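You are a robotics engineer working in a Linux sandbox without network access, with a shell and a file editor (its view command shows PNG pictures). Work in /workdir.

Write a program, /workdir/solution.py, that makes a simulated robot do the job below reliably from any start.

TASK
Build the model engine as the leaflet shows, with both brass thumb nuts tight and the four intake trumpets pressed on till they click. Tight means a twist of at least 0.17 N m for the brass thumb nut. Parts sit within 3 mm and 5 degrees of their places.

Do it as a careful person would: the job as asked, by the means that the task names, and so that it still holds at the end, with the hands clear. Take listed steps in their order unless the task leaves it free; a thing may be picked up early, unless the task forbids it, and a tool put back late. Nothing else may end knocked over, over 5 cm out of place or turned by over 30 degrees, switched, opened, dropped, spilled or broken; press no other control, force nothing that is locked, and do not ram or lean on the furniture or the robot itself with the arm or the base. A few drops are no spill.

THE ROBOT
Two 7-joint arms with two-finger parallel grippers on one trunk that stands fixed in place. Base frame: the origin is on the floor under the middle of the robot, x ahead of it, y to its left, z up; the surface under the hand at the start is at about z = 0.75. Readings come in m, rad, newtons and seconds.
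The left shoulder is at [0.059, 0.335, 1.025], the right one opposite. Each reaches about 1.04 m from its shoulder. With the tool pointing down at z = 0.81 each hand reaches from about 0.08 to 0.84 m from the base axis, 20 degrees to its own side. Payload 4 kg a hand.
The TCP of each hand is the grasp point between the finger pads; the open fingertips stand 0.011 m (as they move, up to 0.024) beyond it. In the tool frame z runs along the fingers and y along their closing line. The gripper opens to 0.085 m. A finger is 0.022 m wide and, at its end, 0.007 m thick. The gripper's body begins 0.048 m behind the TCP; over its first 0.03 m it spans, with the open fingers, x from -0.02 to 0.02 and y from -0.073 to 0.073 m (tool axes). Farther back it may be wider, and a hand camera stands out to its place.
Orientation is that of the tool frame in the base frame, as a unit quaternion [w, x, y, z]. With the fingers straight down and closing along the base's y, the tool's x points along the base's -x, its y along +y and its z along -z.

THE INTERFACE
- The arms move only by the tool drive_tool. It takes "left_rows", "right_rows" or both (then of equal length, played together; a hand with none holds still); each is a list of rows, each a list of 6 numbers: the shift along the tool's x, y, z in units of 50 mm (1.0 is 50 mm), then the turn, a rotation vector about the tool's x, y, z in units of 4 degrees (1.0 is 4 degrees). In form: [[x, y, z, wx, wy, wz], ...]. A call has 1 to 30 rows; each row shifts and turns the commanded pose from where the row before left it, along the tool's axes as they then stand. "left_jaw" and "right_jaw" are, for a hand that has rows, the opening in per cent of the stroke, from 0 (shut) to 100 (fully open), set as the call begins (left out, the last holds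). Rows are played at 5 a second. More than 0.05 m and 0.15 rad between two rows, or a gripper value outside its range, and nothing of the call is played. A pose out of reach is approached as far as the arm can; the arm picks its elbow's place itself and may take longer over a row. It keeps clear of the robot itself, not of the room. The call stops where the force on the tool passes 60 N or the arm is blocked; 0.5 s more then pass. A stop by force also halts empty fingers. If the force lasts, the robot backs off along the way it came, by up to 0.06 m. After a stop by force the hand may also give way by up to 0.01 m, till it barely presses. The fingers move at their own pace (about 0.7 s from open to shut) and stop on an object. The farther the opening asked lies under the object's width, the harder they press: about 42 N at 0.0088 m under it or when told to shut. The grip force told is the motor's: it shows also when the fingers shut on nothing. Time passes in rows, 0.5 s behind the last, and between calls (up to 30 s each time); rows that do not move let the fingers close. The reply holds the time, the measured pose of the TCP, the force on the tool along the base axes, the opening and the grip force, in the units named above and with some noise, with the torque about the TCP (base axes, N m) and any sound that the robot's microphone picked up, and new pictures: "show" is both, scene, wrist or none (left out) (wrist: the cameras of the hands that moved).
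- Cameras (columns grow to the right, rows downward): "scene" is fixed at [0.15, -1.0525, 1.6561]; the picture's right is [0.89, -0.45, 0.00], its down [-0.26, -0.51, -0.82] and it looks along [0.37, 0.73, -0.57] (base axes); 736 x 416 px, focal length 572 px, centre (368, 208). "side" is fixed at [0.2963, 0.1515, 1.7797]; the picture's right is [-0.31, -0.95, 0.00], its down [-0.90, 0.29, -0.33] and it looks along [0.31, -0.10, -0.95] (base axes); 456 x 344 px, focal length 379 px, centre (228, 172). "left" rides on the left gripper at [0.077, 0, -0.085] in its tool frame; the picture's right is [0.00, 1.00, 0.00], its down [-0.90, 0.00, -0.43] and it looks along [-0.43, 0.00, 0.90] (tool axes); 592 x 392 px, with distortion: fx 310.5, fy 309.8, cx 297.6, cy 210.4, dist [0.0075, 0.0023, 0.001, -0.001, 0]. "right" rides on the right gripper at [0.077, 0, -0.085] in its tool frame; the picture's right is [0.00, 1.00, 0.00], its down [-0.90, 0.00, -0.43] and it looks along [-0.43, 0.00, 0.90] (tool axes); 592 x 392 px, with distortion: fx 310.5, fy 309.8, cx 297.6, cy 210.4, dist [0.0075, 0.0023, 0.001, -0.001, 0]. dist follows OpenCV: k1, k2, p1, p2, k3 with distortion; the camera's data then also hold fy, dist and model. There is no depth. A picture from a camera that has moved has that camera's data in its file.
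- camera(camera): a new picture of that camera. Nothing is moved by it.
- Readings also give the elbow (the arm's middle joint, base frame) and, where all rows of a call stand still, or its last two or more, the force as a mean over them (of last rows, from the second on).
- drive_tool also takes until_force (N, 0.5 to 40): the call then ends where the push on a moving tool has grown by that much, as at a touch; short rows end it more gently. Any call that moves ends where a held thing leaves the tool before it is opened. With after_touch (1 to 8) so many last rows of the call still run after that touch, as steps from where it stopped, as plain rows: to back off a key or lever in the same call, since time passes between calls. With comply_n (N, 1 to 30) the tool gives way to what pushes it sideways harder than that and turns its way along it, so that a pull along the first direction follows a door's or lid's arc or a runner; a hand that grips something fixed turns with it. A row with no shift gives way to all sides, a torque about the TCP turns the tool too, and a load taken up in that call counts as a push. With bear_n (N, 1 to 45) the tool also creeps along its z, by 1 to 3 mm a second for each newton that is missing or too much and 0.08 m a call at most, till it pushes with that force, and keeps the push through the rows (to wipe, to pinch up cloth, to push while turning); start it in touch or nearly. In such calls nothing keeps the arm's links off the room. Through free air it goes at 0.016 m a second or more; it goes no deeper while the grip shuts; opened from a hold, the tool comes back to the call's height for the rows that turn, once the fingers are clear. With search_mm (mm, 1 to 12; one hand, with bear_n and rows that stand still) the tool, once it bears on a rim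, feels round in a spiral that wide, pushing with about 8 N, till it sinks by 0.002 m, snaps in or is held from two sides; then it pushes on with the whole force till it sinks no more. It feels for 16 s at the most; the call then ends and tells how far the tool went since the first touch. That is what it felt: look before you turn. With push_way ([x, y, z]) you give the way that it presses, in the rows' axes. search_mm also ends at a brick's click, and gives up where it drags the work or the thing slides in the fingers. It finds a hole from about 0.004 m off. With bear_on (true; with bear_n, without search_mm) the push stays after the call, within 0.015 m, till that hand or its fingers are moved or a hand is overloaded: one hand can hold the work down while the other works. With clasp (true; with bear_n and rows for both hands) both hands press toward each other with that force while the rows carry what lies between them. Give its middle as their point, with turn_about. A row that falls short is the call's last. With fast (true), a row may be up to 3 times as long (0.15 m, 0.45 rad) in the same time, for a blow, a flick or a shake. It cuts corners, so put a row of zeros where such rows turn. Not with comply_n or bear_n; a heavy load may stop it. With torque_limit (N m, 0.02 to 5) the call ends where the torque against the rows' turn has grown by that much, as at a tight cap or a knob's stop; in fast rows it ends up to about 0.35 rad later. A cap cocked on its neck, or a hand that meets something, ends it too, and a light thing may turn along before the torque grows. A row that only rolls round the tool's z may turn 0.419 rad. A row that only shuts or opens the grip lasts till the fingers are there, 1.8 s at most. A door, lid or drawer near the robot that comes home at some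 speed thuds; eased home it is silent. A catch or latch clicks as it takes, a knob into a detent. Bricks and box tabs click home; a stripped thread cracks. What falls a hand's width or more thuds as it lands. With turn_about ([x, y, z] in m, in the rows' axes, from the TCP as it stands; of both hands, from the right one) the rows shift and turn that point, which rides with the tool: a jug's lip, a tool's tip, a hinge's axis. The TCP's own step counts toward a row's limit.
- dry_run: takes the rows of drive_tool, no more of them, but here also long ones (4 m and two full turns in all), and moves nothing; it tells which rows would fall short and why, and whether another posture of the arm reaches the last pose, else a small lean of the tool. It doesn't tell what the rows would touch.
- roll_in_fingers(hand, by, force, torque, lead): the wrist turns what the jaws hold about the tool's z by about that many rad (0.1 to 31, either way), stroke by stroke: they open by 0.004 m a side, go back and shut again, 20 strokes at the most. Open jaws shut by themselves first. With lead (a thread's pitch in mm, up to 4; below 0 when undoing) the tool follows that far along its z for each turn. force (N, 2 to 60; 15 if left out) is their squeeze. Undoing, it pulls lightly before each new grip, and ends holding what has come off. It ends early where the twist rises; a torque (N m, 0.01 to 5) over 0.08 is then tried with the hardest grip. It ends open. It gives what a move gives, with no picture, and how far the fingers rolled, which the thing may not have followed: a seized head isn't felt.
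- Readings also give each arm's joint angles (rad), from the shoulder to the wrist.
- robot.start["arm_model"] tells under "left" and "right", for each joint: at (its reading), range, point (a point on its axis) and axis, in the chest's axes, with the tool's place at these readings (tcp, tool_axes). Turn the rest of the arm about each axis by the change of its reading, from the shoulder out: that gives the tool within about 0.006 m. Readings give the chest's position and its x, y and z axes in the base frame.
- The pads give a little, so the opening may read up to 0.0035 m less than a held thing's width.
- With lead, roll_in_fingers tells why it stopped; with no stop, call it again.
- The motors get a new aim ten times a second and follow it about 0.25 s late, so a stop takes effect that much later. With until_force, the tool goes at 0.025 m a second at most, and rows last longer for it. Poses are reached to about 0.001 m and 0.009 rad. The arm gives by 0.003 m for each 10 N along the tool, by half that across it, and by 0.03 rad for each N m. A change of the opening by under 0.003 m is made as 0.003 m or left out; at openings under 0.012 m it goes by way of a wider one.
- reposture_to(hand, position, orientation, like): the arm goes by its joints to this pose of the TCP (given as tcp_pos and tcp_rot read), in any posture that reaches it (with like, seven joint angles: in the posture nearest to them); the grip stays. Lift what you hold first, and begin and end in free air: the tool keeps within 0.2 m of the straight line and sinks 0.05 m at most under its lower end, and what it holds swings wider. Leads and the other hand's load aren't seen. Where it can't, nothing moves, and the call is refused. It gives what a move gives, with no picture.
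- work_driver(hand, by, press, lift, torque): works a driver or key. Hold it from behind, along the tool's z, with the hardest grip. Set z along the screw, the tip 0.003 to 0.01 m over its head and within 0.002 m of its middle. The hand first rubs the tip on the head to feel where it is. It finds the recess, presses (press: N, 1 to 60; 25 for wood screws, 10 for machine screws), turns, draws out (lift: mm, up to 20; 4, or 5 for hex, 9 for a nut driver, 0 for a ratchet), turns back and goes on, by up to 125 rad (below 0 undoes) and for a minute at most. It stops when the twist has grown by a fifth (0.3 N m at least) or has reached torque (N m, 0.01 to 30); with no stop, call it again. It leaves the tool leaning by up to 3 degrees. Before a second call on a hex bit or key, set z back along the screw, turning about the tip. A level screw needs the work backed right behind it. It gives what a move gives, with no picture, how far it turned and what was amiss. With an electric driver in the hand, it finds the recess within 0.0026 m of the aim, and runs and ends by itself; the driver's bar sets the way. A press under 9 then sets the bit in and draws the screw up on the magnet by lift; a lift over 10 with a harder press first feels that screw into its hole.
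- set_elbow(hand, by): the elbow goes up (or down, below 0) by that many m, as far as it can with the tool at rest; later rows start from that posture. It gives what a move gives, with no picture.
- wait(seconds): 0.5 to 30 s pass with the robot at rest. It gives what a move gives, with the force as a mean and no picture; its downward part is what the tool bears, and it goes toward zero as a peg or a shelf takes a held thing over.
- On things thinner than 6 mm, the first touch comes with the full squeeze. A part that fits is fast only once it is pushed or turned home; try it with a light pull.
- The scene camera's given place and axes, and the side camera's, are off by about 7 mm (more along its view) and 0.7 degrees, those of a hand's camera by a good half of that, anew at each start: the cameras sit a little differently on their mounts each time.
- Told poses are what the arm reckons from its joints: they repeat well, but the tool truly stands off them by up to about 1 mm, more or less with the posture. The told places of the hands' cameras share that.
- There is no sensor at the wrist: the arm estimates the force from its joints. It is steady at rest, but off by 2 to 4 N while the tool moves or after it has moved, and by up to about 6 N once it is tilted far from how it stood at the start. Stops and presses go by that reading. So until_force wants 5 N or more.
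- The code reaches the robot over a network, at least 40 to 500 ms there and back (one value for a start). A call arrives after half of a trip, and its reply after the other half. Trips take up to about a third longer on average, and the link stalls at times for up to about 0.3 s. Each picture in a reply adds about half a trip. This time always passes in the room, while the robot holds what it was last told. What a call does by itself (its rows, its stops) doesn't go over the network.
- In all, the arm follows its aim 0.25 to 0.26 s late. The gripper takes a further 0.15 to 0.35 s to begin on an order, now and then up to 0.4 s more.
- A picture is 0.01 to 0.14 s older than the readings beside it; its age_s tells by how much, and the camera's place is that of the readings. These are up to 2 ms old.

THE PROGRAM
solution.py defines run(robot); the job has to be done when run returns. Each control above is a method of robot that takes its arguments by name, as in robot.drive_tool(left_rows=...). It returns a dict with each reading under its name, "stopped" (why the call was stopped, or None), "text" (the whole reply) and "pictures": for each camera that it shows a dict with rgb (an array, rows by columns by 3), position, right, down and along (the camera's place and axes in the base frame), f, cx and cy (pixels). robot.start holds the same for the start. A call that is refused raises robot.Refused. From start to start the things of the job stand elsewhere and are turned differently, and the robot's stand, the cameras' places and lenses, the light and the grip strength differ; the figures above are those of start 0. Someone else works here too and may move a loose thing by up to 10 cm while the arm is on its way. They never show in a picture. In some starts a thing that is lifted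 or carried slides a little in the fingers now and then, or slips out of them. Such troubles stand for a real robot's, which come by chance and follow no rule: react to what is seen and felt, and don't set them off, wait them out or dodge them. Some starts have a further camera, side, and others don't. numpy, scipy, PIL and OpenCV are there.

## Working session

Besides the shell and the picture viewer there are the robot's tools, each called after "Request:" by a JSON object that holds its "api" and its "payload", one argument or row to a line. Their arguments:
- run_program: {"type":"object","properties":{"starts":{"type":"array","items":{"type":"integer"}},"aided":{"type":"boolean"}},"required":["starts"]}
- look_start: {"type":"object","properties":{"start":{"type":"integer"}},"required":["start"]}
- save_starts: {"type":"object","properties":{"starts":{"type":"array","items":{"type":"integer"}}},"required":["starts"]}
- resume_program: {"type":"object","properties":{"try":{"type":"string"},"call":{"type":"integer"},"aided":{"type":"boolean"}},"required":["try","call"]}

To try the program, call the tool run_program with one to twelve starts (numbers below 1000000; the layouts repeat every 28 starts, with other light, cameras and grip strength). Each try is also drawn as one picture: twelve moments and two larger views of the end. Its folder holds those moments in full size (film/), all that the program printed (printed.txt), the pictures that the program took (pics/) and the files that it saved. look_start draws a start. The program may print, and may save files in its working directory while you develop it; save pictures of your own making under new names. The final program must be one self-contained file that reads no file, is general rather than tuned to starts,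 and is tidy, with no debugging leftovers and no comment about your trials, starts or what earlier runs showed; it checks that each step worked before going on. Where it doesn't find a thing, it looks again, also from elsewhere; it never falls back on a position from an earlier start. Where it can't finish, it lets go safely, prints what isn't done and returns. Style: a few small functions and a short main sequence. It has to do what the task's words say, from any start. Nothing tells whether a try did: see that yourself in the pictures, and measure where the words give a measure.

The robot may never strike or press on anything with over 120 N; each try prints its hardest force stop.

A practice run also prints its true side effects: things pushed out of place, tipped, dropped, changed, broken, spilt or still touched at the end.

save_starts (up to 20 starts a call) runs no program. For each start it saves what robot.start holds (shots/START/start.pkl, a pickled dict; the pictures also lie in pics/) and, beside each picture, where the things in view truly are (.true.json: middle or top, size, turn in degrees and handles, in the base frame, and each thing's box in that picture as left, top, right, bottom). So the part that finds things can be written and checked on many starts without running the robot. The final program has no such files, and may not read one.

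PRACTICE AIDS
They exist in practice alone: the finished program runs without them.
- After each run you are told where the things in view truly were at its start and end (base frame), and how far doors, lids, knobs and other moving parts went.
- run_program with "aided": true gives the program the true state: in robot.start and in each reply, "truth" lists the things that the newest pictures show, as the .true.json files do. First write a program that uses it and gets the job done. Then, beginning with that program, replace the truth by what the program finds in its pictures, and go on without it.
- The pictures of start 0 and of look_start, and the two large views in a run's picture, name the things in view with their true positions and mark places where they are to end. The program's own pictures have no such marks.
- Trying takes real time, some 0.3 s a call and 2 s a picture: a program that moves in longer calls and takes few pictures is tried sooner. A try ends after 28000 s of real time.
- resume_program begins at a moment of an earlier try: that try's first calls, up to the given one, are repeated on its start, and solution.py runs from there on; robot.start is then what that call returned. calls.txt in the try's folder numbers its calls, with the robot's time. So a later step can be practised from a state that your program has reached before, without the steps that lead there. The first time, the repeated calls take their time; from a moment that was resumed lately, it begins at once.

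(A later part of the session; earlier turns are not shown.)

```bash
cd /workdir/dev; cat src/1_shapes.py
```

```text
"""Builds the model engine of the leaflet with two arms and their hand cameras.

Lengths are in mm and angles in degrees; a pose is a 4 x 4 matrix. Every part is found
by fitting a wire model of it to the edges in the hand cameras' pictures.
"""
from dataclasses import dataclass, field
from functools import cached_property, lru_cache
from itertools import product

import cv2
import numpy as np
from numpy.linalg import inv, norm
from scipy.spatial.transform import Rotation

TABLE = 750.0
BENCH = (320, 940, -560, 560)  # x and y range in which parts are looked for
X, Y, Z = np.eye(3)
GREY, NOT_GREY, RED, GOLD = (0, 1), (0, 0), (1, 1), (2, 1)  # tints, and whether they are there


# ---------------------------------------------------------------- poses

def frame(x=0, y=0, z=0, yaw=0, pitch=0, roll=0):
    """The pose with this origin and these turns about z, y and x."""
    return rigid(Rotation.from_euler("ZYX", [yaw, pitch, roll], degrees=True), (x, y, z))


def rigid(rotation, origin):
    pose = np.eye(4)
    pose[:3, :3], pose[:3, 3] = rotation.as_matrix(), origin
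    return pose


def nudge(step):
    """The pose of a small step: three shifts and a rotation vector."""
    return rigid(Rotation.from_rotvec(step[3:], degrees=True), step[:3])


def as_step(pose):
    return np.r_[pose[:3, 3], Rotation.from_matrix(pose[:3, :3]).as_rotvec(degrees=True)]


def shifted(pose, by):
    return frame(*by) @ pose


def moved(pose, points):
    return np.asarray(points) @ pose[:3, :3].T + pose[:3, 3]


def heading(vector):
    return np.degrees(np.arctan2(vector[1], vector[0]))


def apart(a, b):
    return norm(a[:3, 3] - b[:3, 3])


# ---------------------------------------------------------------- wire models

class Shape:
    """Boxes and rods, with points along the edges that a camera sees of them."""

    def __init__(self, pitch=3.0, sheen=0.0):
        self.pitch = pitch
        self.sheen = sheen              # how much of its edges the glints on it drown
        self.solids = np.zeros((0, 9))  # centre, half size, 1 for each axis across a rod
        self.marks = np.zeros((0, 7))   # point, direction, radius if it is a rod's side
        self.probes = np.zeros((0, 5))  # point, which tint, whether it is there

    def line(self, a, b, radius=0.0):
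        a, way = np.array(a, float), np.subtract(b, a)
        count = max(2, round(norm(way) / self.pitch))
        points = a + np.outer((np.arange(count) + 0.5) / count, way)
        self.marks = np.r_[self.marks, np.c_[points, [[*way / norm(way), radius]] * count]]
        return self

    def outline(self, xs, ys, z):
        for x, y in zip(xs, ys):
            self.line((x, ys[0], z), (x, ys[1], z)).line((xs[0], y, z), (xs[1], y, z))
        return self

    def ring(self, centre, radius, axis=Z):
        count = max(12, round(8 * radius / self.pitch))
        angle = (np.arange(count)[:, None] + 0.5) * 2 * np.pi / count
        out = np.cos(angle) * np.roll(axis, 1) + np.sin(angle) * np.roll(axis, 2)
        marks = np.c_[centre + radius * out, np.cross(axis, out), np.zeros(count)]
        self.marks = np.r_[self.marks, marks]
        return self

    def solid(self, xs, ys, zs):
        spans = np.array([xs, ys, zs], float)
        self.solids = np.r_[self.solids, [[*spans.mean(1), *np.ptp(spans, axis=1) / 2, 0, 0, 0]]]
        return self

    def box(self, xs, ys, zs):
        for x, y in product(xs, ys):
            self.line((x, y, zs[0]), (x, y, zs[1]))
        return self.solid(xs, ys, zs).outline(xs, ys, zs[0]).outline(xs, ys, zs[1])

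    def rod(self, radius, span, axis=Z, at=(0, 0, 0), rims=(0, 1)):
        ends = at + np.outer(span, axis)
        half = radius * (1 - axis) + axis * np.ptp(span) / 2
        self.solids = np.r_[self.solids, [[*ends.mean(0), *half, *1 - axis]]]
        for rim in rims:
            self.ring(ends[rim], radius, axis)
        return self.line(*ends, radius).line(*ends, -radius)

    def paint(self, xs, ys, zs, colour):
        self.probes = np.r_[self.probes, [(*point, *colour) for point in product(xs, ys, zs)]]
        return self

    def joined(self, other, at=(0, 0, 0)):
        both = Shape()
        both.solids = np.r_[self.solids, other.solids + np.r_[at, np.zeros(6)]]
        both.marks, both.probes = np.r_[self.marks, other.marks + np.r_[at, np.zeros(4)]], self.probes
        return both

    def edges(self, eye):
        """Points and directions of the edges that are in sight from the eye."""
        points, ways, radius = self.marks[:, :3], self.marks[:, 3:6], self.marks[:, 6:]
        out = eye - points
        out -= ways * (out * ways).sum(1, keepdims=True)
        far = norm(out, axis=1, keepdims=True) + 1e-9
        lean = np.clip(radius / far, -1, 1)
        points = points + radius * (out * lean + np.cross(ways, out) * np.sqrt(1 - lean ** 2)) / far
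        seen = (abs(lean[:, 0]) < 0.9) & ~self.hides(points, eye)
        return points[seen], ways[seen]

    def hides(self, points, eye):
        """Whether the line from each point to the eye runs through a solid."""
        centre, half, across = np.split(self.solids, 3, axis=1)
        half = half - 0.3
        start, way = points[:, None] - centre, (eye - points)[:, None] + 1e-9
        first, last = (-half * np.sign(way) - start) / way, (half * np.sign(way) - start) / way
        a, b = (way ** 2 * across).sum(2) + 1e-12, (way * start * across).sum(2)
        c = (start ** 2 * across).sum(2) - (half * across).max(1) ** 2
        root, is_rod = np.sqrt(np.maximum(b * b - a * c, 0)), across.any(1)
        first = np.maximum(first.max(2), np.where(is_rod, (-b - root) / a, 0))
        last = np.minimum(last.min(2), np.where(is_rod, (-b + root) / a, 1))
        return (np.maximum(first, 0) < np.minimum(last, 1)).any(1)

    def gap(self, points):
        """About how far each point is from the solids; below 0 inside."""
        centre, half, across = np.split(self.solids, 3, axis=1)
        off = abs(points[:, None] - centre)
        off = np.where(across, norm(off * across, axis=2, keepdims=True), off)
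        return (off - half).max(2).min(1)

    @cached_property
    def skin(self):
        """Points spread over the solids' surfaces."""
        found = []
        for centre, half, across in self.solids.reshape(-1, 3, 3):
            steps = [np.linspace(-1, 1, 2 + int(min(h / 3, 1 + h / 8))) for h in half]
            unit = np.array([p for p in product(*steps) if np.abs(p).max() == 1])
            reach = np.maximum(norm(unit * across, axis=1, keepdims=True), 1)
            found.append(centre + half * np.where(across, unit / reach, unit))
        return np.vstack(found)


def both(size):
    return -size, size


STUDS = ((-68, 10), (68, -10))
CYLINDERS = (-42, -14, 14, 42)
SPIGOT_ROW = -29
DECK, STUD_TOP = 43.0, 139.0


def crankcase():
    shape = Shape(4).solid(both(102), both(48), (1, 15)).outline(both(102), both(48), 15)
    shape.outline(both(102), both(48), 2).outline(both(35), (-43, -33), 15.3)
    shape.outline(both(78), both(21), 15.3).outline(both(56), both(15), DECK)
    for side in both(1):
        shape.solid(both(78), (15 * side, 21 * side), (15, DECK))
        shape.line((-78, 21 * side, DECK), (78, 21 * side, DECK))
        for end in both(1):
            shape.solid((56 * end, 78 * end), (4.2 * side, 21 * side), (15, DECK))
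            shape.line((56 * end, 4.2 * side, DECK), (78 * end, 4.2 * side, DECK))
            shape.line((78 * end, 4.2 * side, DECK), (78 * end, 21 * side, DECK))
            shape.line((78 * end, 21 * side, 15), (78 * end, 21 * side, DECK))
    for x, y in STUDS:
        shape.rod(3, (DECK, STUD_TOP), at=(x, y, 0), rims=())
    shape.paint(range(-30, 31, 10), [38], [15], GREY).paint(range(-30, 31, 10), [-38], [15], NOT_GREY)
    return shape.paint(both(92), (-40, 0, 40), [15], GREY)


def slab(half_width, height):
    """What block, head and cover share: a bar with a hole for each stud."""
    shape = Shape().box(both(78), both(half_width), (0, height))
    for x, y in STUDS:
        shape.ring((x, y, height), 3.4)
    return shape


def block():
    shape = slab(17.6, 40)
    for x in CYLINDERS:
        shape.ring((x, 0, 40), 12.8)
    return shape.paint(both(68), both(8), [30], GREY).paint(both(28), both(12), [30], GREY)


def head():
    shape = slab(17.6, 20).box(both(55), (-39, -17.6), (8, 20))
    for x, side in product(both(26), both(1)):
        shape.box((x - 3, x + 3), (3.8 * side, 9 * side), (20, 33))
    for x in CYLINDERS:
        shape.rod(5, (20, 26.5), at=(x, SPIGOT_ROW, 0), rims=(0,)).ring((x, SPIGOT_ROW, 27.5), 4)
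    return shape.paint((-70, -40, 0, 40, 70), [0], [15], GREY).paint(CYLINDERS, [-30], [15], GREY)


def cover():
    return slab(16.5, 24).paint(range(-70, 71, 28), both(12), [18], RED)


def crankshaft():
    shape = Shape(sheen=0.4).rod(3.9, (-80, -51), X, rims=()).rod(3.9, (51, 80), X, rims=())
    for x, side in product(CYLINDERS, both(6.5)):
        shape.rod(11.5, (x + side - 2.5, x + side + 2.5), X).paint([x + side], [0], [5], GREY)
        shape.paint([x + side], [3 * side], [0], NOT_GREY)
    shape.paint([84.5], (-8, 0, 8), [5], GREY).paint([-84], (-4, 0, 4), [2], GOLD)
    return shape.rod(16.9, (80.9, 88), X).rod(10, (-86.6, -81.1), X)


def camshaft():
    shape = Shape(2, sheen=0.6).rod(3, both(51), X)
    for x, side in product((7, 17.5, 34.5, 46), both(1)):
        shape.rod(5.3, (x * side - 3, x * side + 3), X).paint([x * side], both(1), [2], GREY)
    return shape.paint(range(-48, 49, 16), both(10), [0], NOT_GREY).paint(both(58), both(1), [0], NOT_GREY)


def liner():
    shape = Shape(2).rod(9.9, (0, 25), rims=(0,)).rod(12, (25, 28), rims=(1,)).ring(28 * Z, 7.9)
    return shape.paint(both(7), both(7), [28], GREY)


def thumb_nut():
    shape = Shape(2).rod(12.4, (5, 14), rims=(0,)).ring(15 * Z, 11.85).ring(15 * Z, 3.2)
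    return shape.paint(both(6), both(6), [13], GOLD)


def trumpet():
    shape = Shape(2).rod(9.2, (0, 3)).rod(7.1, (3, 34), rims=()).rod(11, (41, 42), rims=(1,))
    return shape.solid(both(6), both(6), (34, 41)).paint([0], both(4), (4, 15, 27, 38), GOLD)


def tip_depth(width):
    """How far the fingertips stand beyond the TCP at this opening."""
    return np.sqrt(57.5 ** 2 - (width / 2 - 5.5) ** 2) - 33


@lru_cache
def gripper_shape(width):
    """Fingers and gripper body, in the tool's frame."""
    shape, tip = Shape(), tip_depth(width)
    for side in both(1):
        for half, thick, near, far in ((11, 7.5, 0, 10), (11, 12, 10, 34), (15, 28, 34, 62)):
            shape.solid(both(half), (side * width / 2, side * (width / 2 + thick)), (tip - far, tip - near))
    return shape.solid(both(20), both(63 + width / 8), (-100, -48))


@lru_cache
def hand_shape(width):
    """The gripper with the camera and the wrist behind it."""
    shape = Shape().solid((-62, 38), both(38), (-140, -76)).solid((62, 102), both(14), (-114, -78))
    return shape.solid((-46, 74), both(47), (-240, -140)).joined(gripper_shape(width))


def pad_edges(width):
    """The edges of the finger pads that the hand's own camera sees."""
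    shape, tip = Shape(2), tip_depth(width)
    for side in both(1):
        y = side * width / 2
        shape.line((-11, y, tip - 34), (-11, y, tip - 4)).line((-8, y, tip), (8, y, tip))
        shape.line((11, y + 1.55 * side, tip - 32), (11, y + 1.55 * side, tip - 4))
        shape.line((10.4, y + side, tip - 0.6), (10.4, y + 6 * side, tip - 0.6))
    return shape
```

```bash
cd /workdir/dev; cat src/2_vision.py
```

```text
# ---------------------------------------------------------------- seeing

MOUNT = frame(77, 0, -84.3, pitch=-25.5) @ frame(yaw=90)  # a hand camera in its tool's frame
ON_TABLE = (20, 20, 0.3, 0.05, 0.05, 20)  # how far a fit may shift and turn a thing, per axis


def grain(image):
    """Edge directions as complex numbers of the doubled angle, of length near 1 on a clear edge."""
    shade = cv2.GaussianBlur(np.log(image + 15), (0, 0), 0.8)
    gx, gy = (cv2.Sobel(shade, -1, dx, 1 - dx, scale=1 / 8) for dx in (1, 0))
    xx, yy, xy = (cv2.transform(a * b, np.ones((1, 3))) for a, b in ((gx, gx), (gy, gy), (gx, gy)))
    return (xx - yy + 2j * xy) / (xx + yy + 0.004)


class View:
    """One picture of a hand camera, with the place it was taken from."""

    def __init__(self, picture, hand):
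        self.hand, self.width = hand, hand.width
        self.lens = np.array([[picture["f"], 0, picture["cx"]],
                              [0, picture.get("fy", picture["f"]), picture["cy"]], [0, 0, 1]])
        bent = np.array(picture.get("dist", np.zeros(5)), float)
        self.image = cv2.undistort(picture["rgb"].astype(np.float32), self.lens, bent)
        axes = np.c_[picture["right"], picture["down"], picture["along"]]
        self.tool = rigid(Rotation.from_matrix(axes), 1000 * np.array(picture["position"])) @ inv(MOUNT)
        self.blockers = [(gripper_shape(round(self.width)), self.tool)]

    @property
    def camera(self):
        return self.tool @ self.hand.mount

    @cached_property
    def grain(self):
        return grain(self.image)

    @cached_property
    def hue(self):
        shade = np.log(self.image + 10)
        return cv2.transform(shade, np.array([[-1.0, 0, 1], [1, -1, 0], [0, 1, -1]]))

    @cached_property
    def tint(self):
        """How much greyer, redder and more golden than the wooden table each pixel is: 0 to 1."""
        return np.clip((self.hue - self.hand.wood - 0.1) / 0.22, 0, 1).astype(np.float32)

    def pixels(self, points):
        """Where points of the camera's frame show."""
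        return points[..., :2] / np.maximum(points[..., 2:], 1) * self.lens.diagonal()[:2] + self.lens[:2, 2]

    def shows(self, points, others=()):
        """Which points of the base frame lie in the picture with nothing in front of them."""
        spots = self.pixels(moved(inv(self.camera), points))
        seen = ((spots > 6) & (spots < np.subtract(self.image.shape[1::-1], 7))).all(1)
        for shape, pose in [*self.blockers, *others]:
            back = inv(pose)
            seen[seen] = ~shape.hides(moved(back, points[seen]), moved(back, self.camera[:3, 3]))
        return seen

    def edges(self, shape, pose, others=()):
        points, ways = shape.edges(moved(inv(pose), self.camera[:3, 3]))
        seen = self.shows(moved(pose, points), others)
        return points[seen], ways[seen]

    def trace(self, edges, pose):
        """The pixels of model edges and the unit vectors across them."""
        to_camera = inv(self.camera) @ pose
        spots = self.pixels(moved(to_camera, edges[0]))
        along = self.pixels(moved(to_camera, edges[0] + 0.1 * edges[1])) - spots
        return spots, along[:, ::-1] * (1, -1) / (norm(along, axis=1, keepdims=True) + 1e-9)

    def sample(self, spots, image=None):
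        spots = spots.astype(np.float32)
        return cv2.remap(self.image if image is None else image, spots[..., 0], spots[..., 1],
                         cv2.INTER_CUBIC, borderMode=cv2.BORDER_REPLICATE)

    def agreement(self, edges, pose):
        """For each model edge point, how well the picture's edges run along it: -1 to 1."""
        spots, across = self.trace(edges, pose)
        column, row = np.clip(np.rint(spots), 0, np.subtract(self.image.shape[1::-1], 1)).astype(int).T
        return (self.grain[row, column] * (across @ (1, -1j)) ** 2).real

    def miscolour(self, shape, pose, others=()):
        """For each of the model's colour probes in sight, how wrong the picture's tint is: 0 to 1."""
        points, (which, wanted) = moved(pose, shape.probes[:, :3]), shape.probes[:, 3:].T
        tints = self.sample(self.pixels(moved(inv(self.camera), points))[None], self.tint)[0]
        return abs(which.astype(int).choose(tints.T) - wanted)[self.shows(points, others)]

    def measure(self, edges, pose, reach):
        """Pixels from each model edge point to the picture's edge, their weights, and
        how each point's pixel follows a step of the thing."""
        spots, across = self.trace(edges, pose)
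        steps = np.arange(-reach - 1, reach + 1.1, 0.5)
        strip = spots[:, None] + steps[:, None] * across[:, None]
        colour = sum(self.sample(strip + k * across[:, None, ::-1] * (1, -1)) for k in (-1, 0, 1)) / 3
        slope = norm(colour[:, 2:] - colour[:, :-2], axis=2)
        peaks = (slope[:, 1:-1] >= slope[:, :-2]) & (slope[:, 1:-1] > slope[:, 2:])
        liking = peaks * np.sqrt(slope[:, 1:-1]) * np.exp(-(steps[2:-2] / reach) ** 2)
        best, rows = liking.argmax(1), np.arange(len(spots))
        before, peak, after = (slope[rows, best + k] for k in range(3))
        miss = steps[best + 2] + 0.25 * (before - after) / np.minimum(before - 2 * peak + after, -1e-6)
        weight = peaks.any(1) * np.clip((peak - 3) / 17, 0, 1)
        to_camera = inv(self.camera) @ pose
        points, gain = moved(to_camera, edges[0]), across * self.lens.diagonal()[:2]
        pull = np.c_[gain, -(gain * points[:, :2]).sum(1) / points[:, 2]] / points[:, 2:] @ to_camera[:3, :3]
        return np.where(weight > 0, miss, 0), weight, np.c_[pull, np.radians(np.cross(edges[0], pull))]


def solve(miss, weight, slopes, reach, stiffness, drift):
    """The step that best explains the misses, outliers aside, against a spring to the first guess."""
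    step = np.zeros(len(stiffness))
    for _ in range(6):
        trust = weight / (1 + ((miss - slopes @ step) / (0.2 * reach)) ** 2) / 4
        firmness = slopes.T @ (trust[:, None] * slopes) + stiffness
        step = np.linalg.solve(firmness, slopes.T @ (trust * miss) - stiffness @ drift)
    return step, firmness


def sightings(shape, pose, views, others=()):
    found = [(view, view.edges(shape, pose, others)) for view in views]
    return [(view, edges) for view, edges in found if len(edges[0]) > 5]


def rating(shape, agreement, miscolour):
    return (agreement + shape.sheen) * np.clip(1.3 - 1.3 * miscolour / shape.probes[:, 4].mean(), 0, 1)


def match(shape, pose, views, others=()):
    """How well the pictures bear out a thing at this pose: about 0 for not at all, near 1 at best."""
    lines = [view.agreement(edges, pose) for view, edges in sightings(shape, pose, views, others)]
    wrong = [view.miscolour(shape, pose, others) for view in views]
    return rating(shape, np.concatenate(lines + [np.zeros(10)]).mean(), np.concatenate(wrong + [[1]]).mean())


def fit(shape, guess, views, play=ON_TABLE, others=(), reaches=(5, 3, 2, 2), axes=None):
    """The pose near the guess at which the model's edges lie on the pictures', and its match.
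    The play is about the given axes; without them, about the guess's own."""
    pose = guess
    basis = np.kron(np.eye(2), np.eye(3) if axes is None else guess[:3, :3].T @ axes[:3, :3])
    stiffness = basis @ np.diag(np.power(play, -2.0)) @ basis.T
    for turn, reach in enumerate(reaches):
        if turn in (0, 2):
            seen = sightings(shape, pose, views, others)
        if not seen:
            return guess, 0.0
        parts = map(np.concatenate, zip(*[view.measure(edges, pose, reach) for view, edges in seen]))
        pose = pose @ nudge(solve(*parts, reach, stiffness, as_step(inv(guess) @ pose))[0])
    return pose, match(shape, pose, views, others)


def calibrate(hand, views, shape=None, pose=None, reaches=(3, 2, 2, 2)):
    """Fits the camera's mount to the hand's own fingers and, if given, to a thing on the table."""
    stiffness = np.diag(np.power([20.0, 20, 20, 2, 2, 2, 20, 20, 3, 0.1, 0.1, 20], -2))
    for reach in reaches:
        rows = []
        for view in views:
            marks = pad_edges(view.width).marks
            targets = [((marks[:, :3], marks[:, 3:6]), view.tool, 0)]
            targets += [(edges, pose, 1) for _, edges in sightings(shape, pose, [view])] if shape else []
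            for edges, place, is_free in targets:
                miss, weight, slopes = view.measure(edges, place, reach)
                link = inv(view.camera) @ place
                pull, twist = slopes[:, :3] @ link[:3, :3].T, slopes[:, 3:] @ link[:3, :3].T
                twist = twist + np.radians(np.cross(link[:3, 3], pull))
                rows.append((miss, weight, np.c_[-pull, -twist, is_free * slopes]))
        drift = np.r_[as_step(inv(MOUNT) @ hand.mount), np.zeros(6)]
        step = solve(*map(np.concatenate, zip(*rows)), reach, stiffness, drift)[0]
        hand.mount = hand.mount @ nudge(step[:6])
        pose = pose @ nudge(step[6:]) if shape else None
    return pose


def find_mount(hand, views):
    """A first calibration from the fingers alone, wherever the camera sits on its mount."""
    pads = [(view, np.split(pad_edges(view.width).marks[::2, :6], 2, axis=1)) for view in views]

    def likeness(mount):
        hand.mount = mount
        return np.mean([view.agreement(edges, view.tool).mean() for view, edges in pads])

    def refined(mount):
        hand.mount = mount
        calibrate(hand, views, reaches=(6, 4, 3, 2, 2))
        return hand.mount

    shifts = product(np.arange(-10, 10.1, 1.25), np.arange(-10, 10.1, 2.5), np.arange(-12, 12.1, 4))
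    mounts = sorted((MOUNT @ frame(*shift) for shift in shifts), key=likeness)
    hand.mount = max(map(refined, mounts[-8:]), key=likeness)


def flattened(image, warp, size):
    return cv2.warpPerspective(image, warp, size, flags=cv2.WARP_INVERSE_MAP | cv2.INTER_LINEAR)


class PlanView:
    """Several views laid over each other at any height, to search a stretch of the table."""
    CELL, LAYER, WAYS, RIM = 1.5, 5, 8, 80

    def __init__(self, views, area, others=()):
        self.views, self.others, self.corner = views, others, np.array(area[::2], float)
        self.size = tuple(int(np.ptp(span) / self.CELL) for span in (area[:2], area[2:]))
        self.layers = {}

    @cached_property
    def masks(self):
        """For each view, a small picture of how much each pixel counts."""
        masks = []
        for view in self.views:
            columns, rows = np.meshgrid(*(np.arange(0, n, 4) for n in view.image.shape[1::-1]))
            rays = np.c_[columns.ravel(), rows.ravel(), np.ones(rows.size)] @ inv(view.lens).T
            fall = np.maximum(-rays @ view.camera[2, :3], 0.01)
            on_table = moved(view.camera, rays * ((view.camera[2, 3] - TABLE) / fall)[:, None])
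            free = view.shows(on_table, self.others).reshape(rows.shape)
            steep = (fall / norm(rays, axis=1)).reshape(rows.shape)
            masks.append((cv2.erode(free.astype(np.uint8), np.ones((3, 3))) * steep ** 2).astype(np.float32))
        return masks

    def layer(self, index):
        """Maps of what lies at this height: one for each edge direction, then the tints."""
        if index not in self.layers:
            total = np.zeros((*self.size[::-1], 6), np.float32)
            plane = np.array([[self.CELL, 0, self.corner[0]], [0, self.CELL, self.corner[1]],
                              [0, 0, TABLE + index * self.LAYER], [0, 0, 1]])
            for view, mask in zip(self.views, self.masks):
                warp = view.lens @ inv(view.camera)[:3] @ plane
                weight = flattened(mask, np.diag([0.25, 0.25, 1]) @ warp, self.size)
                x, y, w, h = cv2.boundingRect((weight > 0).astype(np.uint8))
                if w > 4 and h > 4:
                    warp = warp @ [[1, 0, x], [0, 1, y], [0, 0, 1]]
                    lines, tint = grain(flattened(view.image, warp, (w, h))), flattened(view.tint, warp, (w, h))
                    maps = np.dstack([lines.real, lines.imag, tint, np.ones((h, w), np.float32)])
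                    total[y:y + h, x:x + w] += maps * weight[y:y + h, x:x + w, None]
            real, imaginary, *tints = np.moveaxis(total[..., :5] / (total[..., 5:] + 0.1), 2, 0)
            angles = np.arange(self.WAYS, dtype=np.float32) * 2 * np.pi / self.WAYS
            maps = [real * np.cos(angle) + imaginary * np.sin(angle) for angle in angles] + tints
            self.layers[index] = [np.pad(one, self.RIM) for one in maps]
        return self.layers[index]

    def under(self, point, which):
        """One of the maps, shifted so that each cell holds what lies at this offset from it."""
        x, y = np.rint(point[:2] / self.CELL).astype(int) + self.RIM
        return self.layer(round(point[2] / self.LAYER))[which][y:y + self.size[1], x:x + self.size[0]]

    def search(self, shape, lie, yaws, count):
        """The likeliest poses of a thing that lies so on the table, turned by one of the yaws."""
        points, ways = shape.edges(moved(inv(lie), 1e4 * Z))
        level = np.flatnonzero((abs(ways @ lie[2, :3]) < 0.5) & (moved(lie, points)[:, 2] > 4))
        level = level[np.linspace(0, len(level) - 1, min(len(level), 90)).astype(int)]
        best, best_yaw = np.zeros(self.size[::-1], np.float32), np.zeros(self.size[::-1])
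        for yaw in yaws:
            pose, lines, wrong = frame(yaw=yaw) @ lie, np.zeros_like(best), np.zeros_like(best)
            for point, way in zip(moved(pose, points[level]), ways[level] @ pose[:3, :3].T):
                lines += self.under(point, round((heading(way) + 90) * self.WAYS / 180) % self.WAYS)
            for point, (which, wanted) in zip(moved(pose, shape.probes[:, :3]), shape.probes[:, 3:]):
                wrong += abs(self.under(point, self.WAYS + int(which)) - int(wanted))
            score = rating(shape, lines / len(level), wrong / len(shape.probes))
            best_yaw[score > best] = yaw
            best = np.maximum(best, score)
        peaks = np.argwhere((best > 0) & (best == cv2.dilate(best, np.ones((7, 7)))))
        peaks = peaks[np.argsort(-best[tuple(peaks.T)])[:count]]
        return [frame(*self.corner + self.CELL * peak[::-1], TABLE, best_yaw[tuple(peak)]) @ lie for peak in peaks]

    def clutter(self):
        """Points on whatever else is on the table: other kits, the wooden rest and the leaning leaflets."""
        def maps(index):
            return [one[self.RIM:-self.RIM, self.RIM:-self.RIM] for one in self.layer(index)[self.WAYS:]]

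        def points(mask, z):
            return np.c_[self.corner + 4 * self.CELL * np.argwhere(mask[::4, ::4])[:, ::-1], np.full(mask[::4, ::4].sum(), z)]

        found, filled = [], True
        for index in range(10):
            filled &= cv2.blur(np.max(maps(index), axis=0), (3, 3)) > 0.7
            found.append(points(filled, TABLE + index * self.LAYER))
        found = [layer[layer[:, 0] < 770] for layer in found]
        grey, other = maps(0)[0], cv2.blur(np.max(maps(0), axis=0), (41, 21))
        edge = cv2.blur(np.roll(grey, -3, 1) - np.roll(grey, 3, 1), (1, 31))
        feet = points((edge > 0.45) & (np.roll(other, -22, 1) > 0.55), TABLE)
        found += [feet[feet[:, 0] > 750] + (0.53 * z, 0, z) for z in range(0, 260, 15)]
        return np.vstack(found)
```

```bash
cd /workdir/dev; cat src/3_parts.py src/4_hands.py
```

```text
# ---------------------------------------------------------------- the parts

DOWN = frame(pitch=180)  # fingers down, camera on the robot's side


@dataclass(eq=False)
class Grip:
    held: np.ndarray  # the part's pose in the tool's frame
    width: float
    final: bool       # whether the part can be fitted to the engine in this grip


@dataclass(eq=False)
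class Kind:
    """A kind of part: its model, and how it may lie and be taken."""
    name: str
    shape: Shape
    count: int
    lies: list                                 # (pose on the table, yaws to try, play of the fit)
    grips: list = field(default_factory=list)
    twins: list = field(default_factory=list)  # turns that leave it as it is
    rocks: list = field(default_factory=list)  # leans that the closing fingers may give it


@dataclass(eq=False)
class Part:
    kind: Kind
    pose: np.ndarray
    play: tuple = ON_TABLE


def turned(lie, step, play=ON_TABLE, ends=(0, 180)):
    return [(lie, range(end, end + 180, step), play) for end in ends]


def grips(tips, floor, width, tilts, final, lie=np.eye(4)):
    """Grips from above on a part that lies so, tilted about the closing line by each of the tilts.
    The fingertips are at tips, or as much higher as keeps their corners above the floor."""
    found = []
    for tilt, yaw in product(tilts, (0, 180)):
        height = max(tips[2], floor + 11 * abs(np.sin(np.radians(tilt))))
        tool = frame(*tips[:2], height, pitch=tilt) @ frame(yaw=yaw) @ DOWN @ frame(z=-tip_depth(width))
        found.append(Grip(inv(tool) @ lie, width, abs(tilt) <= final))
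    return found


def rocking(y, z):
    return [frame(y=y, z=z, roll=roll) @ frame(y=-y, z=-z) for roll in both(10)]


SLOPING = (20, 20, 8, 0.01, 8, 20)  # a shaft lies on the table, on a wooden rest or half on each
STANDING = [(frame(), [0], ON_TABLE[:5] + (0.01,))]
TOPPLED = frame(-21, 0, 9.2, pitch=87.5)
TILTS = (0, -10, 10, -20, 20, -30, 30)
FLIPS = [frame(), frame(yaw=180)]
ROLLS = [frame(roll=roll) for roll in TILTS]
SPINS = [frame(yaw=yaw) for yaw in range(0, 360, 15)]

CRANKCASE = Kind("crankcase", crankcase(), 1, turned(frame(), 3))
BLOCK = Kind("cylinder block", block(), 1, turned(frame(), 3, ends=[0]),
             grips((0, 0, 12), 4, 35.2, TILTS, 20), FLIPS, rocking(0, 25))
HEAD = Kind("cylinder head", head(), 1, turned(frame(), 3),
            grips((0, -10.7, 4), 2, 56.6, TILTS, 20), [frame()], rocking(-10.7, 14))
COVER = Kind("cam cover", cover(), 1, turned(frame(), 3, ends=[0]),
             grips((0, 0, 10), 9, 33.5, TILTS, 20), FLIPS, rocking(0, 17))
CRANKSHAFT = Kind("crankshaft", crankshaft(), 1,
                  turned(frame(z=13.5, pitch=-2.4), 3, SLOPING) + turned(frame(z=24), 3, SLOPING),
                  grips((14, 0, -5), -8, 23, TILTS, 10), ROLLS)
CAMSHAFT = Kind("camshaft", camshaft(), 1,
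                turned(frame(z=6.5), 4, SLOPING, [0]) + turned(frame(z=17), 4, SLOPING, [0]),
                grips((0, 0, -4.5), -4.5, 12.5, TILTS, 10), [flip @ roll for flip in FLIPS for roll in ROLLS])
LINER = Kind("cylinder liner", liner(), 4, STANDING, grips((0, 0, 20), 2, 24, TILTS, 20), SPINS)
NUT = Kind("thumb nut", thumb_nut(), 2, STANDING, grips((0, 0, 3), 2, 25, TILTS, 0), SPINS)
TRUMPET = Kind("intake trumpet", trumpet(), 4, STANDING + turned(TOPPLED, 10),
               grips((0, 0, 32), 2, 22, TILTS, 0)
               + grips((-7, 0, 2), 2, 14.2, (35, 45, 55), 0, TOPPLED)
               + grips((-3, 0, 2), 2, 14.2, TILTS, -1, TOPPLED), SPINS)
KINDS = (CRANKCASE, BLOCK, COVER, HEAD, CRANKSHAFT, CAMSHAFT, TRUMPET, LINER, NUT)


def candidates(kind, shape, plan, tries=3):
    """(match, part) for the places where the views seem to show this kind of part, best first."""
    found = []
    for lie, yaws, play in kind.lies:
        for guess in plan.search(shape, lie, yaws, tries * kind.count):
            pose, score = fit(shape, guess, plan.views, play, plan.others, axes=guess @ inv(lie))
            found.append((score, Part(kind, pose, play)))
    return sorted(found, key=lambda entry: -entry[0])


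# ---------------------------------------------------------------- moving

CRUISE = TABLE + 235     # the TCP's height on the way, clear of the studs with any part in hand
WRIST = 309              # from the TCP back to the wrist's middle


class Trouble(Exception):
    """A step did not go as it should."""


def upward(tool):
    """The way nearest to straight up in which the fingers slide off what they straddle."""
    way = Z - tool[:3, 1] * tool[2, 1]
    return way / norm(way)


class Hand:
    """One arm with its gripper and camera."""

    def __init__(self, robot, name):
        self.robot, self.name, self.side = robot, name, 1 if name == "right" else -1
        self.shoulder = np.array([59, -330 * self.side, 1025])
        self.rest = frame(330, -450 * self.side, 1030, -60 * self.side) @ DOWN
        self.mount, self.wood = MOUNT, np.zeros(3)
        self.skew = np.eye(4)            # the camera's reckoning of the tool against the arm's
        self.part = self.held = None     # what it holds, and its pose in the tool's frame
        self.note(robot.start)
        self.aim = self.pose

    def note(self, reply):
        """Takes in a reply's readings, and returns its picture if there is one."""
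        read = {key[len(self.name) + 1:]: value for key, value in reply.items() if key.startswith(self.name)}
        told = rigid(Rotation.from_quat(np.roll(read["tcp_rot"], -1)), 1000 * np.array(read["tcp_pos"]))
        self.width, self.force = 1000 * read["gripper_width"], np.array(read["wrist_force"])
        self.roll = np.degrees(read["joint angles"][6]) - 160
        picture = (reply.get("pictures") or {}).get(self.name)
        view = picture and View(picture, self)
        if view:
            self.skew = inv(told) @ view.tool
        self.pose = told @ self.skew
        return view

    def bearing(self, pose):
        return heading(pose[:3, 3] - self.shoulder)

    def posture(self, pose, near=-165):
        """Place, lean and roll of the tool; the roll counts as the wrist's last joint does."""
        lean = Rotation.align_vectors([pose[:3, 2]], [-Z])[0]
        roll = self.side * (heading(lean.inv().apply(-pose[:3, 0])) - self.bearing(pose))
        return np.r_[pose[:3, 3], lean.as_rotvec(degrees=True)[:2], (roll - near + 180) % 360 + near - 180]

    def route(self, *stops, pace=(40, 7)):
        """Poses at most a pace apart (mm, degrees) from the present aim through the stops."""
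        ends = [self.aim, *stops]
        postures = [self.posture(self.aim, self.roll), *map(self.posture, stops)]
        for posture, end in zip(postures, ends):
            posture[5] = self.bearing(end) + self.side * posture[5]
        poses = []
        for a, b in zip(postures, postures[1:]):
            count = int(max(norm((b - a)[:3]) / pace[0], norm((b - a)[3:]) / pace[1])) + 1
            for x, y, z, *lean, yaw in np.linspace(a, b, count + 1)[1:]:
                poses.append(nudge([x, y, z, *lean, 0]) @ frame(yaw=yaw) @ DOWN)
        return poses

    def rows(self, poses):
        steps = [as_step(inv(a) @ b) for a, b in zip([self.aim, *poses], poses)]
        return {self.name + "_rows": (np.array(steps) / [50, 50, 50, 4, 4, 4]).tolist()}

    def order(self, poses, opening=None):
        """The arguments of a drive through the poses."""
        order, self.aim = self.rows(poses), poses[-1]
        if opening is not None:
            order[self.name + "_jaw"] = float(np.clip(opening / 0.853, 0, 100))
        return order

    def drive(self, poses, opening=None, **options):
        """Plays the poses; returns why that was stopped, if it was."""
        for first in range(0, len(poses), 30):
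            self.reply = self.robot.drive_tool(**self.order(poses[first:first + 30], opening), **options)
            self.view = self.note(self.reply)
            if self.reply["stopped"] or options.keys() & {"bear_n", "comply_n"}:
                self.aim = self.pose
            if self.reply["stopped"]:
                return self.reply["stopped"]

    def go(self, *stops, opening=None):
        """Moves through free air."""
        if apart(self.aim, self.pose) > 2:
            self.aim = self.pose
        stopped = self.drive(self.route(*stops), opening)
        if stopped or apart(self.aim, self.pose) > 8:
            self.aim = self.pose
            raise Trouble(f"the {self.name} hand did not get where it was sent ({stopped})")

    def line(self, by, pace=40):
        """Poses that shift the aim straight by so much."""
        count = int(norm(by) / pace) + 1
        return [shifted(self.aim, np.multiply(by, (k + 1) / count)) for k in range(count)]

    def high(self, pose):
        """The pose lifted to cruising height, and drawn in as far as reach and leaflets ask."""
        pose = shifted(pose, (min(0, 730 - pose[0, 3]), 0, max(0, CRUISE - pose[2, 3])))
        out = moved(pose, -WRIST * Z) - self.shoulder
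        spare = min(1, np.sqrt(max(710 ** 2 - out[2] ** 2, 0)) / norm(out[:2]))
        return shifted(pose, (spare - 1) * out * (1, 1, 0))

    def travel(self, pose, opening=None):
        self.go(self.high(self.pose), self.high(pose), pose, opening=opening)

    def park(self):
        if apart(self.pose, self.rest) > 20:
            self.travel(self.rest)

    def settle(self, pose, within=0.3, tries=6):
        """Corrects small misses, which the joints' friction leaves, until the tool is at the pose."""
        for _ in range(tries):
            miss = inv(self.pose) @ pose
            shift, turn = np.split(as_step(miss), 2)
            if max(norm((pose[:3, :3] @ shift)[:2]), norm(shift) / 3, norm(turn)) < within:
                break
            count = int(max(norm(shift) / 40, norm(turn) / 7)) + 1
            self.drive([self.aim @ nudge(as_step(miss) * (k + 1) / count) for k in range(count)])

    def jaws(self, opening):
        self.drive([self.aim], opening)

    def look(self):
        self.drive([self.aim], show="wrist")
        return self.view

    def strain(self, pose):
        """How hard a pose is for the arm: 0 if easy, infinite if out of its range."""
        out = moved(pose, -WRIST * Z) - self.shoulder
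        roll = self.posture(pose)[5]
        if not (280 < norm(out) < 728 and -330 < roll < 3 and pose[2, 2] < -0.45):
            return np.inf
        inward = max(0, -pose[:2, 2] @ out[:2] / norm(out[:2]))
        return max(0, norm(out) - 660) / 15 + norm(out) / 400 + 4 * inward + 2 * (1 + pose[2, 2])

    def can_follow(self, *stops):
        poses = self.route(*stops, pace=(500, 60))
        return len(poses) <= 30 and "fall short" not in str(self.robot.dry_run(**self.rows(poses)))
```

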